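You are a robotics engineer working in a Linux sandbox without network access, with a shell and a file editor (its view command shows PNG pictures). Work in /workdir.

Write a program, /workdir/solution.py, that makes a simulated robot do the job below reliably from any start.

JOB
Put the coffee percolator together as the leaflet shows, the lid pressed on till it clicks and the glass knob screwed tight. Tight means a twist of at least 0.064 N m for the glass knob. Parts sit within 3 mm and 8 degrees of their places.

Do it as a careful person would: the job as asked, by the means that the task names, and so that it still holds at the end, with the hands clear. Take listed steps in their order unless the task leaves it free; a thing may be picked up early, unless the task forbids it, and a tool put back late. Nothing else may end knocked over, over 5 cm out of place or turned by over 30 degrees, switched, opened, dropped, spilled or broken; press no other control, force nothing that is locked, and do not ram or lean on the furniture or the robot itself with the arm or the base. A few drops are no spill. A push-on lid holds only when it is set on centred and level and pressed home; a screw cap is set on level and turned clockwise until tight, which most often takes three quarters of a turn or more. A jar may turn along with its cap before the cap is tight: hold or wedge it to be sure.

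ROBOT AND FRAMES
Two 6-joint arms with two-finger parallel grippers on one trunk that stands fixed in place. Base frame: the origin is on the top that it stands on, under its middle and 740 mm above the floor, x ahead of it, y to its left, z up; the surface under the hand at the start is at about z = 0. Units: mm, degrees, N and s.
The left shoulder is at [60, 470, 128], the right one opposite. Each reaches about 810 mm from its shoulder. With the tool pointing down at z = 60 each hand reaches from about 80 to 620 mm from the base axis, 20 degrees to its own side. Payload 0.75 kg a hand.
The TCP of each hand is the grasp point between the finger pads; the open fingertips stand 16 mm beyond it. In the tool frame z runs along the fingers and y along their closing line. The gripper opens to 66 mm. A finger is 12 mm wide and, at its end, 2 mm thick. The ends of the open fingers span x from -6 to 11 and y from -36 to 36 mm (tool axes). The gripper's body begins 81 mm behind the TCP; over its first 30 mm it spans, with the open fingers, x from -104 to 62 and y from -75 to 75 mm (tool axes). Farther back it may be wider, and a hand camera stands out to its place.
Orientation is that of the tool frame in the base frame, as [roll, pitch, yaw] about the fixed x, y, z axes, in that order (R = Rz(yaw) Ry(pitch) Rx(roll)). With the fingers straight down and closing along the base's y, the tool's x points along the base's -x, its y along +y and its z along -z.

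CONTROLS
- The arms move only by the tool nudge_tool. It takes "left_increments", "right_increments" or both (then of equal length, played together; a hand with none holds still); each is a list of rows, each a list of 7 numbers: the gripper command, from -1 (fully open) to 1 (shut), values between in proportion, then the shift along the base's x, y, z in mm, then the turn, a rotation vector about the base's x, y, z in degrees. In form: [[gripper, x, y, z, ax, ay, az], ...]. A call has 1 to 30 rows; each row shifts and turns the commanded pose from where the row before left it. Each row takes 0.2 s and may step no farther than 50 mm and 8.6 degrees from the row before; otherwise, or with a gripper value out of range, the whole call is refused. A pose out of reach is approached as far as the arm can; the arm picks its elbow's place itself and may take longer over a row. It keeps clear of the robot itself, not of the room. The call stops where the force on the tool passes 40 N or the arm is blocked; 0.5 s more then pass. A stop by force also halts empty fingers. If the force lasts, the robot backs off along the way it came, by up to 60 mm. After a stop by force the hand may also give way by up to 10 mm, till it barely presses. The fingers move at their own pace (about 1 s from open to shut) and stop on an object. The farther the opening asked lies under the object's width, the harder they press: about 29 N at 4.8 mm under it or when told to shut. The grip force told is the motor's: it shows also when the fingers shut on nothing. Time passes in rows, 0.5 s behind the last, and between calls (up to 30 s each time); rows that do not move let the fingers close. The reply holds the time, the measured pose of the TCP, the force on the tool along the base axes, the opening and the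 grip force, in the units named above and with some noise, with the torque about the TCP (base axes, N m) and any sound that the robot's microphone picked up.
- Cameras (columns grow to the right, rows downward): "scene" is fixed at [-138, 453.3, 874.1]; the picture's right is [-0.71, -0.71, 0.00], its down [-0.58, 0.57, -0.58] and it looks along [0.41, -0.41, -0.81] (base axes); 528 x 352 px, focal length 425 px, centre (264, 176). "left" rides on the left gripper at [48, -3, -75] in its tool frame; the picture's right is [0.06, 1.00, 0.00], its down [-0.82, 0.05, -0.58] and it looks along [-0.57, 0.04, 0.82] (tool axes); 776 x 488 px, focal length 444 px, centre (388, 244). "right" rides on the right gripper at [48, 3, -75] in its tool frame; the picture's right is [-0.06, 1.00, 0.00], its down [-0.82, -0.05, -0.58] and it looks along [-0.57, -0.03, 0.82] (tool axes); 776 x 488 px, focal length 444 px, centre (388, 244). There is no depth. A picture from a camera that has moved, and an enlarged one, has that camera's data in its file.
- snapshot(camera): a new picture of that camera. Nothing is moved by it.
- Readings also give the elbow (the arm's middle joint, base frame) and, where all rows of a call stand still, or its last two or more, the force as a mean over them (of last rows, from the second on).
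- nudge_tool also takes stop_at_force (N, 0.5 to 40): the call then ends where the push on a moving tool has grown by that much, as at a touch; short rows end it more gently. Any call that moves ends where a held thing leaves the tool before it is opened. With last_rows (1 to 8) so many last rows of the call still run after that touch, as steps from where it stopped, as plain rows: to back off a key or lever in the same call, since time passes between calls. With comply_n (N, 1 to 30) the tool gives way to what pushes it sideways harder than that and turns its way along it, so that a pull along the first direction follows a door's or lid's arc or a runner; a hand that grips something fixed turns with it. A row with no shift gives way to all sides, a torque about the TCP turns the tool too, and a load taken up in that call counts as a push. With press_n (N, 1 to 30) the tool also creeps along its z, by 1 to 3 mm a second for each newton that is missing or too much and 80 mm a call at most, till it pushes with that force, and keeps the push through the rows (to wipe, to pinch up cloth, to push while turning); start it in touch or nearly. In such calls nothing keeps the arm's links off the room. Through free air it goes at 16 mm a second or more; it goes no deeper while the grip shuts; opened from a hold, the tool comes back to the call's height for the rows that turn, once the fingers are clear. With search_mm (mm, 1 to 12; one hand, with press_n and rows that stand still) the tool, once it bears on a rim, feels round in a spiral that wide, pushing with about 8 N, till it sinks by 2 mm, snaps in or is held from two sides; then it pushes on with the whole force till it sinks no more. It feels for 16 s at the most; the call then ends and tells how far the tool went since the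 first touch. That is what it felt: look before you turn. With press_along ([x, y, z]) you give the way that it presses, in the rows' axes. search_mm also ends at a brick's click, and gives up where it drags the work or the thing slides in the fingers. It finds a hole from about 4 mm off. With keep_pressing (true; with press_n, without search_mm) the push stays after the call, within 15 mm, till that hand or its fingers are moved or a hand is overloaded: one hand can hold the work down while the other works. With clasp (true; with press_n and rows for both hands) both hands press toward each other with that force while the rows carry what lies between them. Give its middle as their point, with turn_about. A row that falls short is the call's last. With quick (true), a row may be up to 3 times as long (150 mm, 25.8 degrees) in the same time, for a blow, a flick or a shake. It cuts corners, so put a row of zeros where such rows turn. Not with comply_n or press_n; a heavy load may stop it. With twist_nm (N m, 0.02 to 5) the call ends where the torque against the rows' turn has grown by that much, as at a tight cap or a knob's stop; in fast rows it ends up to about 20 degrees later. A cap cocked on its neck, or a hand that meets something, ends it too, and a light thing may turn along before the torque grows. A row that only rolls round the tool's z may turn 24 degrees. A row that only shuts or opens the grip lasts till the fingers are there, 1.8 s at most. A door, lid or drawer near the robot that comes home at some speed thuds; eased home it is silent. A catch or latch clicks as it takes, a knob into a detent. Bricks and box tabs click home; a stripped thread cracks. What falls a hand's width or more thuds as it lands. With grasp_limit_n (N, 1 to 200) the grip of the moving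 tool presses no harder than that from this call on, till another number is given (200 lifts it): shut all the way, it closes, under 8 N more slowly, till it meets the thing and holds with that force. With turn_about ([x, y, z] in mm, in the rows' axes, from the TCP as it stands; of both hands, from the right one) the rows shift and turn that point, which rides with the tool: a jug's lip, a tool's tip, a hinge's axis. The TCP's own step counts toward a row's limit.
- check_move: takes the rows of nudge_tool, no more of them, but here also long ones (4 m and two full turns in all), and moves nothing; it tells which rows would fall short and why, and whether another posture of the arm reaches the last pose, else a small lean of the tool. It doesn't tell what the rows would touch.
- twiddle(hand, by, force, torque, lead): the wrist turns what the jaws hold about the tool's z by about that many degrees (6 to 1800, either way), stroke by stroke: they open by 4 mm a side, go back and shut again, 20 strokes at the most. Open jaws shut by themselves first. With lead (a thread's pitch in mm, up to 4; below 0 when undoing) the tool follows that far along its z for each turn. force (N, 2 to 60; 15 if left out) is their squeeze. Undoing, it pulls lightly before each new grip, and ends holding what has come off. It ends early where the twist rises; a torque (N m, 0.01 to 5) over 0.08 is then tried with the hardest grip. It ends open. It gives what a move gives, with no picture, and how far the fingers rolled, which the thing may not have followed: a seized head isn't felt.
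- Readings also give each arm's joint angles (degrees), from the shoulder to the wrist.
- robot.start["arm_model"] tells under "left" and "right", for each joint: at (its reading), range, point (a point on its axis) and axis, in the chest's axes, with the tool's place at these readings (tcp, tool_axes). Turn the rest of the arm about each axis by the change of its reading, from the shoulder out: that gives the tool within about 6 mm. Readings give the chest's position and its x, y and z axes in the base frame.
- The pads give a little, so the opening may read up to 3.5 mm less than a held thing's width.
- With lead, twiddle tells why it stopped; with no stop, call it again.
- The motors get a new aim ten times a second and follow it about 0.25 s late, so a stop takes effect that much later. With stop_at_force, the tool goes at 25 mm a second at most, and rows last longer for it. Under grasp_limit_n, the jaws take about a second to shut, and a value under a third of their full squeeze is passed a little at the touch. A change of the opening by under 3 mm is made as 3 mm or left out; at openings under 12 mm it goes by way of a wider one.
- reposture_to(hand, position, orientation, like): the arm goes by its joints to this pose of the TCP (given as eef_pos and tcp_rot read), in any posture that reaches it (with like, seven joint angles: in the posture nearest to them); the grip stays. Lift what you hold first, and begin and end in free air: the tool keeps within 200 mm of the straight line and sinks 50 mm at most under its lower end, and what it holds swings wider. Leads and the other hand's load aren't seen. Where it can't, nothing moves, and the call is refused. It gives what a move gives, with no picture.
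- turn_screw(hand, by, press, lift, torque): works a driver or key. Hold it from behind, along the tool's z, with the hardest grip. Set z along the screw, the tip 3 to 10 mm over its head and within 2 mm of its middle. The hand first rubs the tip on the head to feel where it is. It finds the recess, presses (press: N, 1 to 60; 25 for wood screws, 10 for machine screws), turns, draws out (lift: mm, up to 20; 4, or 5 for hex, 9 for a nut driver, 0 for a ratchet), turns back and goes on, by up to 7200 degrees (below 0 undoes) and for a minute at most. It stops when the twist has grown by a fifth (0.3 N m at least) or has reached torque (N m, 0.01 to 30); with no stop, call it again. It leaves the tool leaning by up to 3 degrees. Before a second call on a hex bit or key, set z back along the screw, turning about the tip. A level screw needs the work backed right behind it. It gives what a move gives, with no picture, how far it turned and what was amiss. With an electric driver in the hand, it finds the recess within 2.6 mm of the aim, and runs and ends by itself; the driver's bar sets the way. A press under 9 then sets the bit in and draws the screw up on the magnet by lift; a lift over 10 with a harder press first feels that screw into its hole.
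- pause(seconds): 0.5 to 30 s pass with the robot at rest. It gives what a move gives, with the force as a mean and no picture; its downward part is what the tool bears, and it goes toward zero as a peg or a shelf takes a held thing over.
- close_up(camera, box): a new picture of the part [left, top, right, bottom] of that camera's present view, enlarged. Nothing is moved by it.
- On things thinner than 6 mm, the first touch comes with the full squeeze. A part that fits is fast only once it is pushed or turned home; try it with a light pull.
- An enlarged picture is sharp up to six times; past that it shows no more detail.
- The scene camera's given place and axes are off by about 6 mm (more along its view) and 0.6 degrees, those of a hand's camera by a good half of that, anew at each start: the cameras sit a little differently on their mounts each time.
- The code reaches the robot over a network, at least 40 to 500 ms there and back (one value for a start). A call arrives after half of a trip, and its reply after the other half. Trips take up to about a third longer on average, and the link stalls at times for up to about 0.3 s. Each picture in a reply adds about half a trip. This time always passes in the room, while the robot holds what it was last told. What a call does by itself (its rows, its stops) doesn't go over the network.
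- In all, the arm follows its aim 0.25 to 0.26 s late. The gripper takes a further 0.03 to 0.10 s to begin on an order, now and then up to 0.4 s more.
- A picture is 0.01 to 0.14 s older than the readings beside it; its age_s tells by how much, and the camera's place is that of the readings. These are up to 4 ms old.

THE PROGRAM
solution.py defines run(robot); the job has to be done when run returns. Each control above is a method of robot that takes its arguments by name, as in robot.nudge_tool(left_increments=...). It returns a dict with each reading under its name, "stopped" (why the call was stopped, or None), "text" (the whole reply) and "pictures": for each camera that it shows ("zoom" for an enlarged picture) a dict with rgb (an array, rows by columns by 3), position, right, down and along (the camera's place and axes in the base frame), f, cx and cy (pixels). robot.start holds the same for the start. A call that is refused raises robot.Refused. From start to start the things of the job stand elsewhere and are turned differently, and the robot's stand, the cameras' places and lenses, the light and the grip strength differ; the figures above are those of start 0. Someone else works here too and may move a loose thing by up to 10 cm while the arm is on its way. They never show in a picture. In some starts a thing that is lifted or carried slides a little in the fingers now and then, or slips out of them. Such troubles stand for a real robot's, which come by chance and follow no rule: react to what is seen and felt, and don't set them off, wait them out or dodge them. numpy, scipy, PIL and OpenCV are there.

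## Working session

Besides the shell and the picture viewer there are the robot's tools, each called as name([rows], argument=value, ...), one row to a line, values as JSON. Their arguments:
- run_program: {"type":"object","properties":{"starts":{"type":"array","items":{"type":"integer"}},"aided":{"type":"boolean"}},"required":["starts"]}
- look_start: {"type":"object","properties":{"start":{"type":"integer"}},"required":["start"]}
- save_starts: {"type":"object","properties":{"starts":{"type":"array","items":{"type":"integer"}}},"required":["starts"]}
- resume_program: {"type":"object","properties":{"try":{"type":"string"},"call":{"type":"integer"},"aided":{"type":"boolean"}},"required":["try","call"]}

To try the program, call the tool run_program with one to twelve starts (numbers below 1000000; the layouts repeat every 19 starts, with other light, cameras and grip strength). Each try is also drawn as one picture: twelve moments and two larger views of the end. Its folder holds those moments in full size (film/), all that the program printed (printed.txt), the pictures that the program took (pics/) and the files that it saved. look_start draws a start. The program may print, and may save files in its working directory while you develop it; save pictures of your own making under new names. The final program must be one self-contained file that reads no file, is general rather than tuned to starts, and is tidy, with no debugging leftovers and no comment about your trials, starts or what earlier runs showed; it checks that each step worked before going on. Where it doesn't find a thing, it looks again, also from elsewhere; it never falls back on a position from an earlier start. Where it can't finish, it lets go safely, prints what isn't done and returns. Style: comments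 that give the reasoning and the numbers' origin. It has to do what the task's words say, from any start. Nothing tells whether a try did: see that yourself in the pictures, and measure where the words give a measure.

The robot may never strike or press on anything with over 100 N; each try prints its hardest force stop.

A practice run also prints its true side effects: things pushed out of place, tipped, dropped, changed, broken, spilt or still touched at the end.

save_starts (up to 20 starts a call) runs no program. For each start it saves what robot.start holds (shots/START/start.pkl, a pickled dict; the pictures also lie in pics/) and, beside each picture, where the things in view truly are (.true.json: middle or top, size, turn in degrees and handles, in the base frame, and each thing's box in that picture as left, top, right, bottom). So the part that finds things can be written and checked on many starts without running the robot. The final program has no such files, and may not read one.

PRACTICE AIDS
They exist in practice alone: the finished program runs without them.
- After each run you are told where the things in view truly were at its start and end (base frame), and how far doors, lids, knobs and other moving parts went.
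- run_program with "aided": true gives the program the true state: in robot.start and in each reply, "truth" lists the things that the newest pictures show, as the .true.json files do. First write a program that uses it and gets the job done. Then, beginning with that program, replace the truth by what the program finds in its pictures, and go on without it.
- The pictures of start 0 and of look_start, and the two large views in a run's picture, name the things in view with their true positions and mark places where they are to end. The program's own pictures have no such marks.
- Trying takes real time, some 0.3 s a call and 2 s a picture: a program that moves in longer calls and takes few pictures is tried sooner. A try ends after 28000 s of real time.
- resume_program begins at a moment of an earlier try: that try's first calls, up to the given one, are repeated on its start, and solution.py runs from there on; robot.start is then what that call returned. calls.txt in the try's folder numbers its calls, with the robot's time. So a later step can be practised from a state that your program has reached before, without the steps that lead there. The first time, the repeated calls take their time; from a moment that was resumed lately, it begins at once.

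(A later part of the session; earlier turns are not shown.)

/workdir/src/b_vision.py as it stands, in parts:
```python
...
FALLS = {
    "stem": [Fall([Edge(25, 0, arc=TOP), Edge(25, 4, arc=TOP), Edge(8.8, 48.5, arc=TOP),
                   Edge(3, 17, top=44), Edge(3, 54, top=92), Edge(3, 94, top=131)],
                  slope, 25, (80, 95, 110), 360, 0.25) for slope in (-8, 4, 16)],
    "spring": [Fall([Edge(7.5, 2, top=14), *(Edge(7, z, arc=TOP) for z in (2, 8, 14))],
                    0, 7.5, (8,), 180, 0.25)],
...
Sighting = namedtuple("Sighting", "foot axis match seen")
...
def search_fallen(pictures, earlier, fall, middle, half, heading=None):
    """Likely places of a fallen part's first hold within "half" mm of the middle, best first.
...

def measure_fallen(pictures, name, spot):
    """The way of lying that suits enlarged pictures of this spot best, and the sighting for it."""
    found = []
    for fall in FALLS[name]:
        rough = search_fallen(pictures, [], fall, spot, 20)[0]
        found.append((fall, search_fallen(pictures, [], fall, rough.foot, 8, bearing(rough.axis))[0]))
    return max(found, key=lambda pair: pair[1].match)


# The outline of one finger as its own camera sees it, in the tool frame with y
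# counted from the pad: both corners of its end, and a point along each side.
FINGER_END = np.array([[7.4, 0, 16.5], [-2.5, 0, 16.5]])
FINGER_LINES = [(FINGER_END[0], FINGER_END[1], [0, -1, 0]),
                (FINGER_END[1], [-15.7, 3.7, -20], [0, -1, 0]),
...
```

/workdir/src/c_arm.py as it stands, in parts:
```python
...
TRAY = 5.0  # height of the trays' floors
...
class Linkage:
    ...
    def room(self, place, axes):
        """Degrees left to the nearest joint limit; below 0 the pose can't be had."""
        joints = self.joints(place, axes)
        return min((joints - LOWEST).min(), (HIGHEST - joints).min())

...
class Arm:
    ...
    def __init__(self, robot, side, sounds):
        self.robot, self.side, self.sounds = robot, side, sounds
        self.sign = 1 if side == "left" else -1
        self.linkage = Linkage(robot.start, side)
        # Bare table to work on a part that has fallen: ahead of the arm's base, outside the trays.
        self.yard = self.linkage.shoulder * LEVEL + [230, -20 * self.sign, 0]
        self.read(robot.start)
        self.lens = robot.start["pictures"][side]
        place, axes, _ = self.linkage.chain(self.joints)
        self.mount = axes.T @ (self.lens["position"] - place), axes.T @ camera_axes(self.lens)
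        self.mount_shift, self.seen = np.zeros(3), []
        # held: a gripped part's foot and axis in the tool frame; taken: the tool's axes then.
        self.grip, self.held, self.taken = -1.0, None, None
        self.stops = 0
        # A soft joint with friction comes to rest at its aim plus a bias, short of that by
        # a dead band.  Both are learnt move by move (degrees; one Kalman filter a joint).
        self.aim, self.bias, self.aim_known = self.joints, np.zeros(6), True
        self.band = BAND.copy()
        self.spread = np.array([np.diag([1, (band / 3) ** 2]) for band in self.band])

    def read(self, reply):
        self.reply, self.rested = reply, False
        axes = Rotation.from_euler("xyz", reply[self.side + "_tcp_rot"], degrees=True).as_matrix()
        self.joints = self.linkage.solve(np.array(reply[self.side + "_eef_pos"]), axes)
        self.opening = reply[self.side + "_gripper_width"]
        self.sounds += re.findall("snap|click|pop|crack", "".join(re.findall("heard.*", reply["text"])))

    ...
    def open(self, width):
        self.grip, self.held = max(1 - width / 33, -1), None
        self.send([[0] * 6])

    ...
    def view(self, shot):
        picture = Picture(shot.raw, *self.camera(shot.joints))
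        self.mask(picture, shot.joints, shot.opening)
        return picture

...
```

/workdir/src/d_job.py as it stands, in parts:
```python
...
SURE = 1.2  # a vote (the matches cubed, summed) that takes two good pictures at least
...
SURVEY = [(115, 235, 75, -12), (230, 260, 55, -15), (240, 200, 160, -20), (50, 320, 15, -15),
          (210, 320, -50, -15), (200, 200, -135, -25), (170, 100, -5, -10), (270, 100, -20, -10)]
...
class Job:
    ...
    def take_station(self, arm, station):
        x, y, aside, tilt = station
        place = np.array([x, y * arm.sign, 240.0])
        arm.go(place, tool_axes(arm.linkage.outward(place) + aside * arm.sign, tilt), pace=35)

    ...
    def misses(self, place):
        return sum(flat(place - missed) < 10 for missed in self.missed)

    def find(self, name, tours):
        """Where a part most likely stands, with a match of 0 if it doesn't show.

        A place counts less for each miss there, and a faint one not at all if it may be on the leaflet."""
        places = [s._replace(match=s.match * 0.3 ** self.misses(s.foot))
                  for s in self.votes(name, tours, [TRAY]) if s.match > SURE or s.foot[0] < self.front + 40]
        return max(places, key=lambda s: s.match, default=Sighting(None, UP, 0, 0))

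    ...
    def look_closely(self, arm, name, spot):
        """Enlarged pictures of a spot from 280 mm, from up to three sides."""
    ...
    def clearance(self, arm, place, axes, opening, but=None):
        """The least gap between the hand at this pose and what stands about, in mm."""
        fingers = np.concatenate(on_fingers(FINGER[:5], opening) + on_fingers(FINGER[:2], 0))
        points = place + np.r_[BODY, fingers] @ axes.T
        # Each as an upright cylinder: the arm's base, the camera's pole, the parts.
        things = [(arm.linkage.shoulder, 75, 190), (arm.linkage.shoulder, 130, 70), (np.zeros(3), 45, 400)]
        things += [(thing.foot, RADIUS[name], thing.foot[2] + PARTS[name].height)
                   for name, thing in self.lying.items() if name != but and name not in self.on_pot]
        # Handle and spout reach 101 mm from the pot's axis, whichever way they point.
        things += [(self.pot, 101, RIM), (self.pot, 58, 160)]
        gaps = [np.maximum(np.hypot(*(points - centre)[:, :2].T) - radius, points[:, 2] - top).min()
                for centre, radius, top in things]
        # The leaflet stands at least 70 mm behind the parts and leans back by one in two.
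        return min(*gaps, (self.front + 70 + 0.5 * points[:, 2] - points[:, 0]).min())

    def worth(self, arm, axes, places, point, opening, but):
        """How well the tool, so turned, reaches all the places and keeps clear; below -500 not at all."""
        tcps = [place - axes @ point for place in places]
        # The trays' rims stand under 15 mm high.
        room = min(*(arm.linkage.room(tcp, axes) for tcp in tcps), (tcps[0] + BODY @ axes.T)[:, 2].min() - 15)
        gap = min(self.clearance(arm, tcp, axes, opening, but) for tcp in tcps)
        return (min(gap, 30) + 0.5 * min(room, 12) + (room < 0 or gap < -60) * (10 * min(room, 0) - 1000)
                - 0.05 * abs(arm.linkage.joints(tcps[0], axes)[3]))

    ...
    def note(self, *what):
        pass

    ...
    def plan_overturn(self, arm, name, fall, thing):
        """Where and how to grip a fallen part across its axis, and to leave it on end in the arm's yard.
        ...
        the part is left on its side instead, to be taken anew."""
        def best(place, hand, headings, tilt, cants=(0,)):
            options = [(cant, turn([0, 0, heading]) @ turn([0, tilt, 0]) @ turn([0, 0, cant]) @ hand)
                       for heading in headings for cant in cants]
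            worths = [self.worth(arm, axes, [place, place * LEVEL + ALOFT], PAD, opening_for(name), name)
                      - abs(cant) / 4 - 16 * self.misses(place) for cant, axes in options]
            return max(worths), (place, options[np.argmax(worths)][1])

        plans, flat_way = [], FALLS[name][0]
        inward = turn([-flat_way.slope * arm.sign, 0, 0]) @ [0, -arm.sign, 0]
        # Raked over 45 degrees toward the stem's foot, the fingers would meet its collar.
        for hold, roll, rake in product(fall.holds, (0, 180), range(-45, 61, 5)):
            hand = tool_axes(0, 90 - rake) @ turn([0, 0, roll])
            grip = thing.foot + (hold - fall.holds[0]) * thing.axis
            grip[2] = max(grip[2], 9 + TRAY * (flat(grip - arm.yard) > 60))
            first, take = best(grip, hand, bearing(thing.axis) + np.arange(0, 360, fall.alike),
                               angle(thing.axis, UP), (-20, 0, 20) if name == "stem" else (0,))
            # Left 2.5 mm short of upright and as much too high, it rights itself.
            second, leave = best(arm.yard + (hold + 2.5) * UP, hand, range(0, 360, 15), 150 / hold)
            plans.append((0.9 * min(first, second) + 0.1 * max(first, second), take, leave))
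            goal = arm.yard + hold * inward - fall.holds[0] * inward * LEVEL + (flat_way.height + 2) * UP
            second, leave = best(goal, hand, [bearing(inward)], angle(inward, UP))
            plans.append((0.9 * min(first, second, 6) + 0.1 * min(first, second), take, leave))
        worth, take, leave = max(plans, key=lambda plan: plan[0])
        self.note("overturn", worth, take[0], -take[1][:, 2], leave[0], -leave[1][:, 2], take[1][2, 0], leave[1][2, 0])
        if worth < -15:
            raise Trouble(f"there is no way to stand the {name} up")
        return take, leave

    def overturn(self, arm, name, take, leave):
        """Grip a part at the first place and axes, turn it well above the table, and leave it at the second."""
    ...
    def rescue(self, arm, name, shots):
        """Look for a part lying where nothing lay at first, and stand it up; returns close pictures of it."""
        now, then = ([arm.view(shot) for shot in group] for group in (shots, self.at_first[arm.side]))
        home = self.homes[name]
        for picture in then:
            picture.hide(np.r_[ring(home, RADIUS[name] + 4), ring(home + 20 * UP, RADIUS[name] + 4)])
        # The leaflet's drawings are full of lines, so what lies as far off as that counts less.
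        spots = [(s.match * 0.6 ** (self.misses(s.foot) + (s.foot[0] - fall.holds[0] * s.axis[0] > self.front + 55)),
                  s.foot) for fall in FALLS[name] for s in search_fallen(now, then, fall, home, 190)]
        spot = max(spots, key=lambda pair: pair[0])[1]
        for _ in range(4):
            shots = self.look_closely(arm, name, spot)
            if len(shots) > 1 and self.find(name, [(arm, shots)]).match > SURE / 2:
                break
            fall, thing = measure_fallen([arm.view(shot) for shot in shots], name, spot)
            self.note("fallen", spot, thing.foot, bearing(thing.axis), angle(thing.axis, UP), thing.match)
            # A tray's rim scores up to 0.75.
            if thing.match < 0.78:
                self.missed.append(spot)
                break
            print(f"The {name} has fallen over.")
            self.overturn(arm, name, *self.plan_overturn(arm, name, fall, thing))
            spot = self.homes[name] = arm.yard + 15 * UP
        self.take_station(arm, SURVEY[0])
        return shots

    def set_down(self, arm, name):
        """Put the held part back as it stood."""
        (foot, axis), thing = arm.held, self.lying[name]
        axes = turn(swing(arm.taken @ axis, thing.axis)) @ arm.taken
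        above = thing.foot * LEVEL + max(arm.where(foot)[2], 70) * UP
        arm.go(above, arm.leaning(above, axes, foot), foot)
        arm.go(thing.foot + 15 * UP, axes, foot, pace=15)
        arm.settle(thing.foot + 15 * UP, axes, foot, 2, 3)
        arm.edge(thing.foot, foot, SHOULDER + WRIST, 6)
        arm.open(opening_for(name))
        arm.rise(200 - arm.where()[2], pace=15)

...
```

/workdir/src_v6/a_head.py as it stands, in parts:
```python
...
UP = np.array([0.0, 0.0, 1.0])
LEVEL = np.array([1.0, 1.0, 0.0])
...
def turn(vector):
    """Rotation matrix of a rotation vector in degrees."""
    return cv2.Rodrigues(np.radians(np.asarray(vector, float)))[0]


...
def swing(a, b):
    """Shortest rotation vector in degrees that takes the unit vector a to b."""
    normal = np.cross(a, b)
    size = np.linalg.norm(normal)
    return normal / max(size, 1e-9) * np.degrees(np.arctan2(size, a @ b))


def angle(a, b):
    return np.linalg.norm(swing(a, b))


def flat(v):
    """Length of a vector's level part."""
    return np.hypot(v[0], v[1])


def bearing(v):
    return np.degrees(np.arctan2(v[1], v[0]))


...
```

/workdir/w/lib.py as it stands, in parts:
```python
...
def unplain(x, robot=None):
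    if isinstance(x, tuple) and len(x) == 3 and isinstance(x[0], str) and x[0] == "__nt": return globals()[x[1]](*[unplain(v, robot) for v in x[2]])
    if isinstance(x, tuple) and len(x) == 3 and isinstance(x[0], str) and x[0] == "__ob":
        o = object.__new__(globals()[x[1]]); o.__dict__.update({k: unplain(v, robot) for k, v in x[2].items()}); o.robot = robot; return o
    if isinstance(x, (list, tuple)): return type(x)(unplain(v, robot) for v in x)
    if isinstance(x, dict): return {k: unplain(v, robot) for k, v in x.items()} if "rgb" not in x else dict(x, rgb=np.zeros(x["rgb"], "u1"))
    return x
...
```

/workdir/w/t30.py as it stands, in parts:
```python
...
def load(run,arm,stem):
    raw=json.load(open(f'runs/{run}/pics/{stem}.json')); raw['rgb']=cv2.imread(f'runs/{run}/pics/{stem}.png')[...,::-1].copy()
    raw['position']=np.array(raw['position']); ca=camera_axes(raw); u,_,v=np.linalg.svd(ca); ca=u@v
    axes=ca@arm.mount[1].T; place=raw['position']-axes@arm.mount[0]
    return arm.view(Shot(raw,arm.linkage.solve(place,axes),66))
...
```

```bash
cd /workdir; python3 - <<'E'
p='src/d_job.py'; s=open(p).read()
old=s[s.index("        # The leaflet stands at least 70 mm"):s.index("    def worth(")]
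new='''        # The leaflet stands at least 70 mm behind the parts, within 380 mm of the middle, and leans
        # back by one in two.  Beyond the table's ends there may be taller furniture.
        x, y, z = points.T
        return min(*gaps, np.maximum(self.front + 70 + 0.5 * z - x, np.abs(y) - 380).min(), 570 - np.abs(y).max())

'''
s=s.replace(old,new)
old=s[s.index("        plans, flat_way = [], FALLS[name][0]"):s.index("        # Raked over 45 degrees")]
new='''        # On its side the stem is to point ahead, to fit the yard; the others point to where the hand has room.
        plans, side = [], FALLS[name][0]
        laid = turn([0, 0, 0 if name == "stem" else -90 * arm.sign]) @ turn([0, -side.slope, 0]) @ [1, 0, 0]
'''
s=s.replace(old,new)
s=s.replace('''            goal = arm.yard + hold * inward - fall.holds[0] * inward * LEVEL + (flat_way.height + 2) * UP
            second, leave = best(goal, hand, [bearing(inward)], angle(inward, UP))
''','''            goal = arm.yard + (hold - side.holds[0] * LEVEL) * laid + (side.height + 2) * UP
            second, leave = best(goal, hand, [bearing(laid)], angle(laid, UP))
''')
old=s[s.index("        # The leaflet's drawings are full of lines"):s.index("    def set_down(")]
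new='''        # Rims and drawings can score as high as the part, but that seldom gets far from where it fell.
        spots = [(s.match * np.exp(-flat(s.foot - fall.holds[0] * s.axis - home) / 400), s.foot)
                 for fall in FALLS[name] for s in search_fallen(now, then, fall, home, 190)]
        for _ in range(5):
            spot = max(spots, key=lambda pair: pair[0] * 0.6 ** self.misses(pair[1]))[1]
            shots = self.look_closely(arm, name, spot)
            if shots and self.find(name, [(arm, shots)]).match > SURE / 2:
                break
            fallen = measure_fallen([arm.view(shot) for shot in shots], name, spot)
            self.note("fallen", spot, fallen and (fallen[1].foot, bearing(fallen[1].axis), angle(fallen[1].axis, UP), fallen[1].match))
            if fallen is None:
                self.missed.append(spot)
                continue
            print(f"The {name} has fallen over.")
            self.overturn(arm, name, *self.plan_overturn(arm, name, *fallen))
            self.homes[name], spots = arm.yard, [(1, arm.yard + 15 * UP)]
        self.take_station(arm, SURVEY[0])
        return shots

'''
s=s.replace(old,new)
open(p,'w').write(s)
p='src/b_vision.py'; s=open(p).read()
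old=s[s.index("def measure_fallen"):s.index("# The outline of one finger")]
new='''def measure_fallen(pictures, name, spot):
    """The way of lying that suits enlarged pictures of a spot best, and the sighting for it; or None."""
    if len(pictures) < 2:
        return None
    found = []
    for fall in FALLS[name]:
        rough = search_fallen(pictures, [], fall, spot, 20)[0]
        found.append((fall, search_fallen(pictures, [], fall, rough.foot, 8, bearing(rough.axis))[0]))
    # A tray's rim scores up to 0.75.
    return max((pair for pair in found if pair[1].match > 0.78), key=lambda pair: pair[1].match, default=None)


'''
s=s.replace(old,new); open(p,'w').write(s)
p='src/c_arm.py'; s=open(p).read()
s=s.replace("self.linkage.shoulder * LEVEL + [230, -20 * self.sign, 0]","self.linkage.shoulder * LEVEL + [260, -30 * self.sign, 0]"); open(p,'w').write(s)
E
cat > w/t36.py <<'E'
exec(open('/workdir/w/lib.py').read())
Job.note=lambda self,*a: print('   ',*[np.round(x,2) if not isinstance(x,str) else x for x in a])
for run,name,k,foot,h,t in [('034_start30','stem',0,[283.9,37.3,13.6],-87,100),('034_start30','stem',0,[320,440,14],0,99),('034_start30','stem',0,[320,440,14],25,99),('034_start4','stem',0,[357,101.6,11],-103.5,100),('034_start4','stem',0,[320,440,14],-20,99),('033_start0','stem',2,[428.8,180,57],-15,70),('033_start3','stem',0,[343.6,99.3,16],-57,100),('033_start5','stem',0,[347.9,40.4,16],-63,100),('034_start27','spring',0,[325,140.6,8],43,88),('034_start30','spring',0,[134,130,12],74,90),('034_start30','spring',0,[320,440,7],90,90),('032_start4','knob',0,[263,-381.3,15.8],154,101),('032_start4','knob',0,[320,-440,15.8],90,101),('032_start4','knob',0,[320,-440,15.8],-90,101),('032_start4','knob',2,[250,-300,20],0,180),('032_start4','knob',1,[250,-300,20],30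,140)]:
    job=unplain(pickle.load(open(sorted(glob.glob(f'runs/{run}/s*_rescue_{name}.pkl'))[0],'rb'))); arm=job.arms[int(foot[1]<0)]
    for a in job.arms: a.yard=a.linkage.shoulder*LEVEL+[260,-30*a.sign,0]
    job.missed=[]
    thing=Sighting(np.array(foot,float),turn([0,0,h])@turn([0,t,0])@UP,1,1); t0=time.time(); print(run,name,h,t,end='')
    try: job.plan_overturn(arm,name,FALLS[name][k],thing)
    except Trouble as e: print(e)
E
python3 w/t36.py
```

```text
034_start30 stem -87 100    overturn -4.02 [283.9  37.3  14. ] [0.26 0.45 0.86] [320.   440.    15.87] [-0.45 -0.    0.89] 0.39 0.45
034_start30 stem 0 99    overturn 17.32 [349.63 440.     9.31] [0.15 0.34 0.93] [320.  440.  112.5] [-0.5  -0.87  0.02] 0.16 -1.0
034_start30 stem 25 99    overturn 16.84 [346.85 452.52   9.31] [0.22 0.1  0.97] [320.  440.  112.5] [-0.5  -0.86  0.11] -0.24 0.99
034_start4 stem -103.5 100    overturn 6.97 [357.  101.6  14. ] [0.12 0.49 0.87] [320.   440.    15.87] [-0.53 -0.    0.85] -0.5 -0.53
034_start4 stem -20 99    overturn 32.4 [347.84 429.87   9.31] [ 0.15 -0.05  0.99] [320.  440.  112.5] [-0.5  -0.87  0.02] 0.16 -1.0
033_start0 stem -15 70    overturn 4.17 [428.8 180.   57. ] [-0.41  0.11  0.91] [320.   440.    15.87] [ 0.05 -0.    1.  ] -0.42 0.05
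033_start3 stem -57 100    overturn -4.05 [343.6  99.3  16. ] [-0.23  0.35  0.91] [320.   440.    15.87] [-0.45 -0.    0.89] -0.42 -0.45
033_start5 stem -63 100    overturn -9.68 [347.9  40.4  16. ] [-0.34 -0.06  0.94] [320.   440.    15.87] [-0.12 -0.    0.99] -0.07 -0.12
034_start27 spring 43 88    overturn 21.93 [325.  140.6  14. ] [0.45 0.42 0.79] [320.  440.   10.5] [ 0.45 -0.26  0.85] -0.62 0.52
034_start30 spring 74 90    overturn 29.43 [134. 130.  14.] [0.12 0.41 0.91] [320.  440.   10.5] [-0.36 -0.63  0.69] 0.42 -0.72
034_start30 spring 90 90    overturn 7.37 [320. 440.   9.] [0.   0.34 0.94] [320.  440.    9.5] [-0.    0.34  0.94] -0.34 -0.34
032_start4 knob 154 101    overturn 8.95 [ 263.  -381.3   15.8] [-0.09  0.05  0.99] [ 320.   -440.     18.34] [0.   0.07 1.  ] -0.1 -0.07
032_start4 knob 90 101    overturn 31.52 [ 320.  -440.    15.8] [0.   0.59 0.81] [ 320.  -440.    19.5] [0.22 0.8  0.56] 0.59 -0.83
032_start4 knob -90 101    overturn 8.96 [ 320.  -440.    15.8] [ 0.   -0.1   0.99] [ 320.   -440.     18.34] [0.   0.07 1.  ] -0.1 -0.07
032_start4 knob 0 180    overturn 35.39 [ 250. -300.   20.] [ 0.5  -0.    0.87] [ 320.  -440.    19.5] [0.35 0.09 0.93] 0.5 0.36
032_start4 knob 30 140    overturn 8.91 [ 250. -300.   20.] [0.37 0.21 0.91] [ 320.   -440.     18.34] [-0.   -0.28  0.96] 0.42 -0.28
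```

```bash
cd /workdir; python3 - <<'E'
p='src/a_head.py'; s=open(p).read()
s=s.replace("    return np.linalg.norm(swing(a, b))\n","    return np.degrees(np.arctan2(np.linalg.norm(np.cross(a, b)), a @ b))\n"); open(p,'w').write(s)
p='src/b_vision.py'; s=open(p).read()
s=s.replace("(80, 95, 110)","(80, 95)"); open(p,'w').write(s)
p='src/c_arm.py'; s=open(p).read()
s=s.replace("[260, -30 * self.sign, 0]","[285, -20 * self.sign, 0]"); open(p,'w').write(s)
p='src/d_job.py'; s=open(p).read()
s=s.replace("within 380 mm","within 360 mm").replace("np.abs(y) - 380","np.abs(y) - 360").replace("else -90 * arm.sign","else -135 * arm.sign")
s=s.replace('''            grip[2] = max(grip[2], 9 + TRAY * (flat(grip - arm.yard) > 60))
''','''            # The fingers' ends are to stay above the table, or the tray that there may be.
            grip[2] = max(grip[2], 10 if flat(grip - arm.yard) < 60 else 13.5)
''')
s=s.replace('''(-20, 0, 20) if name == "stem" else (0,))''','''(-20, 0, 20) if name == "stem" and grip[2] > 13 else (0,))''')
open(p,'w').write(s)
E
sed -i 's/\[260,-30\*a.sign,0\]/[285,-20*a.sign,0]/; s/\[320,440,/[345,450,/g; s/\[320,-440,/[345,-450,/g; s/\[345,450,7\],90,90)/[345,450,7],45,90)/; s/\[345,-450,15.8\],90,101)/[345,-450,15.8],135,101)/' w/t36.py; python3 w/t36.py
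```

```text
034_start30 stem -87 100    overturn -5.91 [283.9  37.3  13.6] [0.26 0.45 0.86] [345.   450.    15.87] [-0.45 -0.    0.89] -0.39 -0.45
034_start30 stem 0 99    overturn 20.11 [359.82 450.    11.65] [ 0.41 -0.    0.91] [345.  450.   97.5] [-0.48 -0.83  0.29] 0.41 -0.96
034_start30 stem 25 99    overturn 8.4 [345. 450.  14.] [0.44 0.2  0.87] [345.  450.   82.5] [-0.66 -0.66  0.37] -0.48 0.93
034_start4 stem -103.5 100    overturn 7.25 [357.  101.6  13.5] [0.08 0.33 0.94] [345.   450.    15.87] [-0.37 -0.    0.93] 0.34 0.37
034_start4 stem -20 99    overturn 31.47 [345. 450.  14.] [ 0.38 -0.14  0.91] [345.  450.   82.5] [-0.25 -0.92  0.29] 0.41 -0.96
033_start0 stem -15 70    overturn 4.17 [428.8 180.   57. ] [-0.41  0.11  0.91] [345.   450.    15.87] [ 0.05 -0.    1.  ] -0.42 0.05
033_start3 stem -57 100    overturn -4.05 [343.6  99.3  16. ] [-0.23  0.35  0.91] [345.   450.    15.87] [-0.45 -0.    0.89] -0.42 -0.45
033_start5 stem -63 100    overturn -9.68 [347.9  40.4  16. ] [-0.34 -0.06  0.94] [345.   450.    15.87] [-0.12 -0.    0.99] -0.07 -0.12
034_start27 spring 43 88    overturn 20.62 [325.  140.6  13.5] [0.45 0.42 0.79] [345.  450.   10.5] [ 0.37 -0.37  0.85] -0.62 0.52
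034_start30 spring 74 90    overturn 24.92 [134.  130.   13.5] [0.12 0.41 0.91] [345.  450.   10.5] [-0.51 -0.51  0.69] 0.42 -0.72
034_start30 spring 45 90    overturn 21.64 [345. 450.  10.] [-0.54 -0.54  0.64] [345.  450.   10.5] [-0.26 -0.26  0.93] -0.77 0.36
032_start4 knob 154 101    overturn 8.33 [ 263.  -381.3   15.8] [-0.02  0.01  1.  ] [ 345.   -450.     18.34] [ 0.01 -0.01  1.  ] 0.02 -0.02
032_start4 knob 135 101    overturn 21.92 [ 345.  -450.    15.8] [-0.55  0.55  0.63] [ 345.  -450.    19.5] [0.   0.66 0.75] -0.78 0.66
032_start4 knob -90 101    overturn 7.6 [ 345.  -450.    15.8] [-0.    0.07  1.  ] [ 345.   -450.     18.34] [ 0.07 -0.07  0.99] -0.07 -0.1
032_start4 knob 0 180    overturn -33.09 [ 250. -300.   20.] [ 0.71 -0.41  0.57] [ 345.   -450.     18.34] [ 0.31 -0.31  0.9 ] -0.82 0.44
there is no way to stand the knob up
032_start4 knob 30 140    overturn 8.33 [ 250. -300.   20.] [0.56 0.32 0.77] [ 345.   -450.     18.34] [ 0.01 -0.01  1.  ] 0.64 -0.02
```

```bash
cd /workdir; ls; wc -l src/*; cat w/mk.sh; cat w/drop.py; cat src/a_head.py
```

```text
pics
runs
shots
solution.py
src
src_v1
src_v2
src_v3
src_v4
src_v5
src_v6
start0
w
   57 src/a_head.py
  335 src/b_vision.py
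  383 src/c_arm.py
  710 src/d_job.py
  115 src/z_dev.py
 1600 total
#!/bin/bash
cd /workdir
if [ "$1" = final ]; then cat src/[a-y]_*.py > solution.py; else cat src/[a-z]_*.py > solution.py; fi
python3 -m py_compile solution.py && wc -l solution.py; rm -rf __pycache__

_pick = Job.pick; DONE = set()
def pick(job, A, name, tried):
    _pick(job, A, name, tried)
    if name not in FALLS or name in DONE: return
    DONE.add(name); rng = np.random.default_rng(int(abs(job.pot[0] * 100 + job.pot[1] * 1000)) + len(DONE))
    foot = A.held[0]; home = job.homes[name]
    for _ in range(50):
        way = turn([0, 0, rng.uniform(0, 360)]) @ [1, 0, 0]
        axes = turn(way * rng.uniform(25, 40)) @ A.axes; goal = home + rng.uniform(40, 80) * UP
        if job.worth(A, axes, [goal], foot, 30, name) > 10: break
    A.go(goal, axes, foot); A.open(66); job.robot.pause(seconds=2)
    raise Trouble("TEST: dropped on purpose")
Job.pick = pick
import re
from collections import namedtuple
from functools import cache
from itertools import product

import cv2
import numpy as np
from scipy.ndimage import gaussian_filter1d, maximum_filter
from scipy.optimize import least_squares
from scipy.spatial.transform import Rotation

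UP = np.array([0.0, 0.0, 1.0])
LEVEL = np.array([1.0, 1.0, 0.0])


class Trouble(Exception):
    """A step has not worked."""


def unit(v):
    return np.asarray(v, float) / np.linalg.norm(v)


def turn(vector):
    """Rotation matrix of a rotation vector in degrees."""
    return cv2.Rodrigues(np.radians(np.asarray(vector, float)))[0]


def turn_of(matrix):
    """Rotation vector in degrees of a rotation matrix."""
    return np.degrees(Rotation.from_matrix(matrix).as_rotvec())


def swing(a, b):
    """Shortest rotation vector in degrees that takes the unit vector a to b."""
    normal = np.cross(a, b)
    size = np.linalg.norm(normal)
    return normal / max(size, 1e-9) * np.degrees(np.arctan2(size, a @ b))


def angle(a, b):
    return np.degrees(np.arctan2(np.linalg.norm(np.cross(a, b)), a @ b))


def flat(v):
    """Length of a vector's level part."""
    return np.hypot(v[0], v[1])


def bearing(v):
    return np.degrees(np.arctan2(v[1], v[0]))


def wrap(degrees):
    return (degrees + 180) % 360 - 180
```

```bash
cd /workdir; cat src/b_vision.py
```

```text
# ---------------------------------------------------------------------------
# The parts.  All are turned shapes, so each is a list of circles and cylinder
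# outlines about its axis: radii and heights over its foot in mm, measured in
# enlarged pictures.  "shade" weighs the change of red, green and blue going
# outward across the edge where its sign is known; "arc" is the stretch that
# shows, in degrees to either side of the direction of the camera.
# ---------------------------------------------------------------------------

Edge = namedtuple("Edge", "r z shade arc top", defaults=(None, (0, 180), None))
BLUE, YELLOW, LIGHT = np.array([[-1, 0, 1], [0.9, 0.2, -0.5], [0.58, 0.58, 0.58]])
NEAR, FAR = (0, 85), (95, 180)

SHAPES = {
    "pot": [Edge(55.7, 135, -BLUE), Edge(53.55, 135, BLUE)],
    "stem": [Edge(25, 3, arc=(0, 150)), Edge(8.8, 50, arc=(0, 140)), Edge(4, 60, top=128),
             Edge(1.9, 134, LIGHT)],
    "tip": [Edge(3, 0), Edge(2.1, 0, LIGHT)],
    "spring": [Edge(6.9, 14.3, -LIGHT), Edge(5, 14.3, LIGHT)],
    "basket": [Edge(44, 42), Edge(41.4, 42), Edge(4.5, 41, LIGHT)],
    "filter": [Edge(38.5, 2, -YELLOW), Edge(11, 16, arc=(80, 180)), Edge(7.45, 16, LIGHT)],
    "spreader": [Edge(47, 7), Edge(4.5, 19, LIGHT), Edge(9, 19, arc=(0, 90))],
    "lid": [Edge(58, 10, -BLUE), Edge(18, 31.6), Edge(13.3, 31.6, LIGHT)],
    "knob": [Edge(18, 10, arc=(0, 120)), Edge(18, 6, arc=(0, 70)), Edge(12.7, 6, LIGHT),
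             Edge(16, 12, top=23)],
}

# The ways in which the slim parts come to lie if they fall over: on their side, the stem also
# leaning on something, the knob also on its bevel or head.  edges: what then shows from above.
# slope: the axis', in degrees.  height: the foot's.  holds: how far from the foot it can be
# gripped.  alike: the turn after which it looks the same.  score: that of a true sighting.
Fall = namedtuple("Fall", "edges slope height holds alike score")
TOP, UPPER = (0, 60), (0, 90)
FALLS = {
    "stem": [Fall([Edge(25, 0, arc=TOP), Edge(25, 4, arc=TOP), Edge(8.8, 48.5, arc=TOP),
                   Edge(3, 17, top=44), Edge(3, 54, top=92), Edge(3, 94, top=131)],
                  slope, 25, (80, 95), 360, 0.25) for slope in (-8, 4, 16)],
    "spring": [Fall([Edge(7.5, 2, top=14), *(Edge(7, z, arc=TOP) for z in (2, 8, 14))],
                    0, 7.5, (8,), 180, 0.25)],
    "knob": [Fall([Edge(12.7, 0, arc=UPPER), Edge(12.7, 6, arc=(30, 90)), Edge(12.7, 1, top=5),
                   Edge(16, 12, top=23), Edge(12, 29, arc=(0, 80))], -9, 19, (17,), 360, 0.14),
             Fall([Edge(12.7, 0, arc=(90, 180)), Edge(12.7, 6, arc=UPPER), Edge(18, 6),
                   Edge(16, 12, top=23), Edge(16, 24, arc=(0, 70))], -50, 29.5, (17,), 360, 0.22),
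             Fall([Edge(12.7, 0), Edge(18, 6)], -90, 32, (17,), 30, 0.36)],
}

Sighting = namedtuple("Sighting", "foot axis match seen")


class Picture:
    """A picture with its camera's place, and a mask of what the fingers leave free."""

    def __init__(self, raw, position, axes):
        self.rgb = raw["rgb"].astype(np.float32)
        self.position, self.axes = position, axes
        self.f, self.centre = raw["f"], np.array([raw["cx"], raw["cy"]])
        self.free = np.zeros(self.rgb.shape[:2], np.uint8)
        self.free[3:-3, 3:-3] = 1

    def project(self, points):
        local = (points - self.position) @ self.axes
        return self.centre + self.f * local[..., :2] / np.maximum(local[..., 2:], 1.0)

    def scale(self, point):
        """Pixels to the millimetre at that point."""
        return self.f / max((point - self.position) @ self.axes[:, 2], 1.0)

    def hide(self, corners):
        hull = cv2.convexHull(self.project(corners).astype(np.int32))
        cv2.fillConvexPoly(self.free, hull, 0)

    def shows(self, pixels):
        return sample(self.free, pixels[None], cv2.INTER_NEAREST, cv2.BORDER_CONSTANT)[0] > 0


def sample(image, pixels, way=cv2.INTER_LINEAR, border=cv2.BORDER_REPLICATE):
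    # A pixel's middle lies half a pixel past its index.
    return cv2.remap(image, (pixels - 0.5).astype(np.float32), None, way, borderMode=border)


def across(axis, toward):
    """Two unit vectors square to the axis, the first as near to "toward" as may be."""
    second = unit(np.cross(axis, toward + 1e-6))
    return np.cross(second, axis), second


def outline(edges, foot, axis, eye):
    """Points along the edges as seen from the eye: place, tangent, outward way, edge number."""
    u, v = across(axis, eye - foot)
    found = []
    for number, edge in enumerate(edges):
        if edge.top is None:
            # Large circles get more points, since they tell more.
            count = int((12 + 5 * np.sqrt(edge.r)) * (edge.arc[1] - edge.arc[0]) / 180)
            half = np.radians(np.linspace(*edge.arc, 2 * count + 1)[1::2])
            height = np.full(count, float(edge.z))
        elif (eye - foot) @ u < 4 * edge.r:
            continue  # From nearly straight above, a cylinder shows no sides.
        else:
            count = int(3 * np.sqrt(edge.top - edge.z))
            half = np.full(count, np.arccos(edge.r / ((eye - foot) @ u)))
            height = np.linspace(edge.z, edge.top, count)
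        around, height = np.r_[half, -half][:, None], np.r_[height, height][:, None]
        outward = np.cos(around) * u + np.sin(around) * v
        tangent = np.cross(axis, outward) if edge.top is None else np.tile(axis, (2 * count, 1))
        found.append((foot + edge.r * outward + height * axis, tangent, outward,
                      np.full(2 * count, number)))
    return [np.concatenate(column) for column in zip(*found)]


def edges_across(picture, pixels, normals, shades, reach):
    """The three strongest edges within reach (px) along each normal: offsets and weights."""
    steps = np.arange(-reach - 4, reach + 4.1, 0.5)
    along = normals[:, ::-1] * [1, -1]
    colour = sum(sample(picture.rgb, (pixels + side * along)[:, None] + steps[:, None] * normals[:, None])
                 for side in (-1, 0, 1)) / 3
    slope = 2 * gaussian_filter1d(colour, 1.6, axis=1, order=1)[:, 6:-6]
    signed = shades.any(axis=1)[:, None]
    strength = np.where(signed, np.einsum("ijk,ik->ij", slope, shades), np.linalg.norm(slope, axis=2))
    before, here, after = strength[:, :-2], strength[:, 1:-1], strength[:, 2:]
    # Grain gives slopes of up to 2 grey levels a pixel; from 12 on an edge is beyond doubt.
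    peaks = np.where((here > before) & (here >= after) & (here > 2.5), here, 0)
    offsets = steps[7:-7] + 0.25 * (before - after) / np.minimum(before - 2 * here + after, -1e-6)
    best = np.argsort(-peaks, axis=1)[:, :3]
    peaks, offsets = np.take_along_axis(peaks, best, 1), np.take_along_axis(offsets, best, 1)
    return np.where(peaks > 0, offsets, 1e3), np.sqrt(np.minimum(peaks / 12, 1))


def agree(jacobian, offsets, weights, stiffness, rest, slack, guess):
    """The step that puts most points on an edge; the stiffness draws it toward "rest".

    Rims have two edges close together and much is hidden, so with "guess" random
    handfuls of edges are tried first and the one that suits most others is kept."""
    size = jacobian.shape[1]
    step = np.zeros(size)
    if guess:
        chance = weights.ravel() ** 2 + 1e-9
        picks = np.random.default_rng(0).choice(chance.size, (1500, size), p=chance / chance.sum())
        rows, wanted = jacobian[picks // 3], offsets.ravel()[picks][..., None]
        steps = np.linalg.solve(rows.transpose(0, 2, 1) @ rows + stiffness,
                                ((rows * wanted).sum(1) + stiffness @ rest)[..., None])[..., 0]
        steps[0] = 0
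        miss = ((steps @ jacobian.T)[..., None] - offsets).astype(np.float32) / (1.5 * slack)
        fit = (weights.astype(np.float32) * np.maximum(0, 1 - miss * miss)).max(2).sum(1)
        step = steps[np.argmax(fit - 2 * (((steps - rest) @ stiffness) * (steps - rest)).sum(1))]
    every = np.arange(len(offsets))
    for width in slack * np.array([3, 2.2, 1.8, 1.5, 1.5, 1.5]):
        nearest = np.abs(offsets - (jacobian @ step)[:, None]).argmin(1)
        miss = offsets[every, nearest] - jacobian @ step
        weight = weights[every, nearest] * np.maximum(0, 1 - (miss / width) ** 2) ** 2
        step = np.linalg.solve(jacobian.T @ (jacobian * weight[:, None]) + stiffness,
                               jacobian.T @ (weight * offsets[every, nearest]) + stiffness @ rest)
    return step, weights[every, nearest] * (np.abs(miss) < slack)


def pixel_frame(picture, points, tangents, outward):
    """Pixels, outward normals in the picture, and the pixels moved along them per mm of shift."""
    pixels = picture.project(points)
    moved = np.stack([(picture.project(points + 0.01 * e) - pixels) * 100 for e in np.eye(3)], 2)
    normals = np.einsum("ijk,ik->ij", moved, tangents)[:, ::-1] * [1, -1]
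    normals /= np.linalg.norm(normals, axis=1)[:, None] + 1e-9
    normals *= np.where(np.einsum("ij,ijk,ik->i", normals, moved, outward) < 0, -1, 1)[:, None]
    return pixels, normals, np.einsum("ij,ijk->ik", normals, moved)


def fit(picture, edges, foot, axis, reach=3.0, lean=5.0, rise=30.0):
    """Lay a shape on the picture's edges, from a guess that is right to "reach" mm.

    "lean" (degrees) and "rise" (mm) say how far its axis and height are in doubt."""
    first_foot, first_axis = foot, axis
    shades = np.array([np.zeros(3) if e.shade is None else e.shade for e in edges])
    scale = picture.scale(foot + edges[0].z * axis)
    # The circles are really polygons, up to 0.12 mm off round; a round wire's edges are softer yet.
    slack = max(1.0, (0.3 if edges is SHAPES["spring"] else 0.12) * scale)
    for span, guess in ((max(reach * scale, 4), True), (max(reach * scale / 2, 4), True),
                        (3 * slack, False), (2 * slack, False)):
        points, tangents, outward, number = outline(edges, foot, axis, picture.position)
        pixels, normals, shift = pixel_frame(picture, points, tangents, outward)
        shown = picture.shows(pixels)
        if shown.sum() < 12:
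            return Sighting(foot, axis, 0.0, 0.0)
        pivot = foot + edges[0].z * axis
        tilts = np.array(across(axis, np.array([0.3, 0.9, 0.1])))
        jacobian = np.c_[shift, np.radians(np.cross(points - pivot, shift) @ tilts.T)][shown]
        offsets, weights = edges_across(picture, pixels[shown], normals[shown], shades[number[shown]], span)
        stiffness = np.diag((slack / np.array([30, 30, rise, lean, lean])) ** 2)
        rest = np.r_[first_foot + edges[0].z * first_axis - pivot, tilts @ swing(axis, first_axis)]
        step, hits = agree(jacobian, offsets, weights, stiffness, rest, slack, guess)
        axis = turn(step[3:] @ tilts) @ axis
        foot = pivot + step[:3] - edges[0].z * axis
    return Sighting(foot, axis, hits.mean(), shown.mean())


def grain_in(picture, smooth, plane):
    """Draw a picture flat on a grid of points, and tell for each how edges run there.

    Returns the cosine and sine of twice their normal's angle, and what the picture shows."""
    pixels = picture.project(plane)
    drawn = sample(smooth, pixels)
    free = sample(picture.free, pixels, cv2.INTER_NEAREST, cv2.BORDER_CONSTANT)
    gx, gy = cv2.Sobel(drawn, -1, 1, 0) / 8, cv2.Sobel(drawn, -1, 0, 1) / 8
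    xx, yy, xy = (np.einsum("ijk,ijk->ij", a, b) for a, b in ((gx, gx), (gy, gy), (gx, gy)))
    # Each edge counts alike once its slope is over 5 grey levels a cell.
    norm = free / (xx + yy + 25)
    return np.array([(xx - yy) * norm, 2 * xy * norm, free])


def candidates(picture, edges, foot, axis, half, heights, count):
    """Likely places of a shape within "half" mm of the foot, best first.

    The picture is drawn flat into the plane of each circle, where the circle is
    round, and every place is scored by how well the edges there run round it."""
    circles = [e for e in edges if e.top is None and e.r >= 0.3 * edges[0].r]
    scale = picture.scale(foot)
    grain = max(edges[0].r / 30, half / 200, 0.7 / scale)
    smooth = cv2.GaussianBlur(picture.rgb, (0, 0), max(0.5, 0.5 * grain * scale))
    u, v = across(axis, picture.position - foot)
    cells = int((half + edges[0].r) / grain) + 3
    x, y = np.meshgrid(*[np.arange(-cells, cells + 1) * grain] * 2)
    plane = foot + x[..., None] * u + y[..., None] * v
    scores = np.zeros((len(heights),) + x.shape, np.float32)
    for edge in circles:
        size = int(edge.r / grain) + 3
        i, j = np.meshgrid(*[np.arange(-size, size + 1)] * 2)
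        around = np.arctan2(j, i)
        band = np.exp(-0.5 * (np.hypot(i, j) - edge.r / grain) ** 2)
        band *= (np.degrees(np.abs(around)) >= edge.arc[0]) & (np.degrees(np.abs(around)) <= edge.arc[1])
        band *= np.sqrt(edge.r) / band.sum()
        for score, height in zip(scores, heights):
            cosine, sine, _ = grain_in(picture, smooth, plane + (height + edge.z) * axis)
            score += cv2.filter2D(cosine, -1, band * np.cos(2 * around))
            score += cv2.filter2D(sine, -1, band * np.sin(2 * around))
    best = np.where(np.maximum(np.abs(x), np.abs(y)) <= half, scores.max(0), 0)
    rows, columns = np.nonzero((best == maximum_filter(best, int(0.5 * edges[0].r / grain) | 1)) & (best > 0))
    order = np.argsort(-best[rows, columns])[:count]
    return [plane[i, j] + heights[scores[:, i, j].argmax()] * axis for i, j in zip(rows[order], columns[order])]


def search(picture, name, foot, half, heights, count=3, lean=0.5, axis=UP):
    """Sightings of a part within "half" mm of the foot, best first."""
    edges, heights = SHAPES[name], np.asarray(heights, float)
    # The spring's round wire gives no sharp size, so its height is taken as told.
    rise = 0.1 if name == "spring" else max(np.ptp(heights) / 2, 1.5)
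    found = [fit(picture, edges, place, axis, min(4.0, 0.3 * edges[0].r), lean, rise)
             for place in candidates(picture, edges, foot, axis, half, heights, count)]
    return sorted((s for s in found if s.seen > 0.3), key=lambda s: -s.match * min(s.seen, 0.6))


def search_fallen(pictures, earlier, fall, middle, half, heading=None):
    """Likely places of a fallen part's first hold within "half" mm of the middle, best first.

    All pictures are drawn into the same level planes, 1 mm a cell and 2 mm apart; only what
    truly lies in a plane adds up there.  What showed in the earlier pictures is taken off.
    With a heading, the search keeps near that and is finer."""
    hold = fall.holds[0]
    margin = hold + 20  # no outline reaches farther from the grip
    size = 2 * (half + margin) + 1
    # Enlarged pictures are drawn finer at first, or the spring's coils would blur.
    fine = int(np.clip(round(pictures[0].scale(middle) / 1.5), 1, 3))
    x, y = np.meshgrid(*[(np.arange(size * fine) + 0.5) / fine - size / 2] * 2)

    def mean_grain(group, plane):
        total = sum((grain_in(picture, picture.rgb, plane) for picture in group), np.zeros((3, *x.shape)))
        grain = np.dstack(total[:2] / (total[2] + 0.5)).astype(np.float32)
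        return cv2.GaussianBlur(cv2.resize(grain, (size, size), interpolation=cv2.INTER_AREA), (0, 0), 1)

    @cache
    def grain_at(level):
        plane = np.dstack([x + middle[0], y + middle[1], 0 * x + 2 * level])
        now, then = mean_grain(pictures, plane), mean_grain(earlier, plane)
        return now * np.clip(1 - (now * then).sum(2) / ((now * now).sum(2) + 1e-6), 0, 1)[..., None]

    # From one heading to the next no edge moves by over 4 mm.  It may lie on other things.
    step, maps, tried = 300 / margin, [], []
    poses = (product(np.arange(0, fall.alike, step), [0], [3]) if heading is None else
             product(heading + step * np.arange(-2, 2.1, 0.5), range(-2, 9, 2), (0, 2.5, 5, 8)))
    for heading, slope, floor in poses:
        axis = turn([0, 0, heading]) @ turn([0, -fall.slope - slope, 0]) @ [1, 0, 0]
        grip = (floor + fall.height + hold * axis[2]) * UP
        points, tangents, _, number = outline(fall.edges, grip - hold * axis, axis, 1e4 * UP)
        doubled = -np.c_[tangents[:, 0] ** 2 - tangents[:, 1] ** 2, 2 * tangents[:, 0] * tangents[:, 1]]
        scores = np.zeros((len(fall.edges), 2 * half + 1, 2 * half + 1), np.float32)
        cells = np.rint(points / [1, 1, 2]).astype(int) + [margin, margin, 0]
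        for (j, i, level), way, k in zip(cells, doubled / np.bincount(number)[number, None], number):
            scores[k] += cv2.transform(grain_at(level)[i:i + 2 * half + 1, j:j + 2 * half + 1], way[None])
        # By the geometric mean every edge has to show: a tray's rim alone is no stem.
        maps.append(np.exp(np.log(np.maximum(scores, 0.03)).mean(0)) / fall.score)
        tried.append((grip + middle * LEVEL - half * LEVEL, axis))
    best, which = np.max(maps, 0), np.argmax(maps, 0)
    found = [Sighting(tried[which[i, j]][0] + [j, i, 0], tried[which[i, j]][1], best[i, j], 1)
             for i, j in np.argwhere(best == maximum_filter(best, 15))]
    return sorted(found, key=lambda s: -s.match)[:50]


def measure_fallen(pictures, name, spot):
    """The way of lying that suits enlarged pictures of a spot best, and the sighting for it; or None."""
    if len(pictures) < 2:
        return None
    found = []
    for fall in FALLS[name]:
        rough = search_fallen(pictures, [], fall, spot, 20)[0]
        found.append((fall, search_fallen(pictures, [], fall, rough.foot, 8, bearing(rough.axis))[0]))
    # A tray's rim scores up to 0.75.
    return max((pair for pair in found if pair[1].match > 0.78), key=lambda pair: pair[1].match, default=None)


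# The outline of one finger as its own camera sees it, in the tool frame with y
# counted from the pad: both corners of its end, and a point along each side.
FINGER_END = np.array([[7.4, 0, 16.5], [-2.5, 0, 16.5]])
FINGER_LINES = [(FINGER_END[0], FINGER_END[1], [0, -1, 0]),
                (FINGER_END[1], [-15.7, 3.7, -20], [0, -1, 0]),
                (FINGER_END[0] + [0, 1.9, 0], [12.6, 14.0, -10], [1, 0, 1])]
FINGER = np.array([[9, -1, 17.5], [-4, -1, 17.5], [9, 3, 17.5], [19, 26, -36], [-28, 5, -49],
                   [-30, 70, -49], [20, 70, -40]])
FINGER_MOUNT = np.array([[x, y, -45] for x in (-30, 29) for y in (5, 70)])


def on_fingers(points, opening):
    return [(points + [0, opening / 2, 0]) * [1, side, 1] for side in (-1, 1)]


def finger_shift(picture, opening):
    """How far the fingers lie from where a picture posed in the tool frame expects them."""
    share = np.linspace(0.12, 0.88, 12)[:, None]
    points, tangents, outward = (
        np.concatenate(on_fingers(np.concatenate(rows), gap)) for rows, gap in (
            ([a + share * (b - a) for a, b, _ in FINGER_LINES], opening),
            ([0 * share + unit(b - a) for a, b, _ in FINGER_LINES], 0),
            ([0 * share + way for _, _, way in FINGER_LINES], 0)))
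    shift = np.zeros(3)
    for reach, slack in ((50, 3.0), (20, 2.0), (8, 1.5), (4, 1.2)):
        pixels, normals, jacobian = pixel_frame(picture, points + shift, tangents, outward)
        offsets, weights = edges_across(picture, pixels, normals, np.tile(LIGHT, (len(points), 1)), reach)
        step, hits = agree(jacobian, offsets, weights, 0.02 * np.eye(3), -shift, slack, reach > 4)
        shift += step
    return shift, hits.mean()
```

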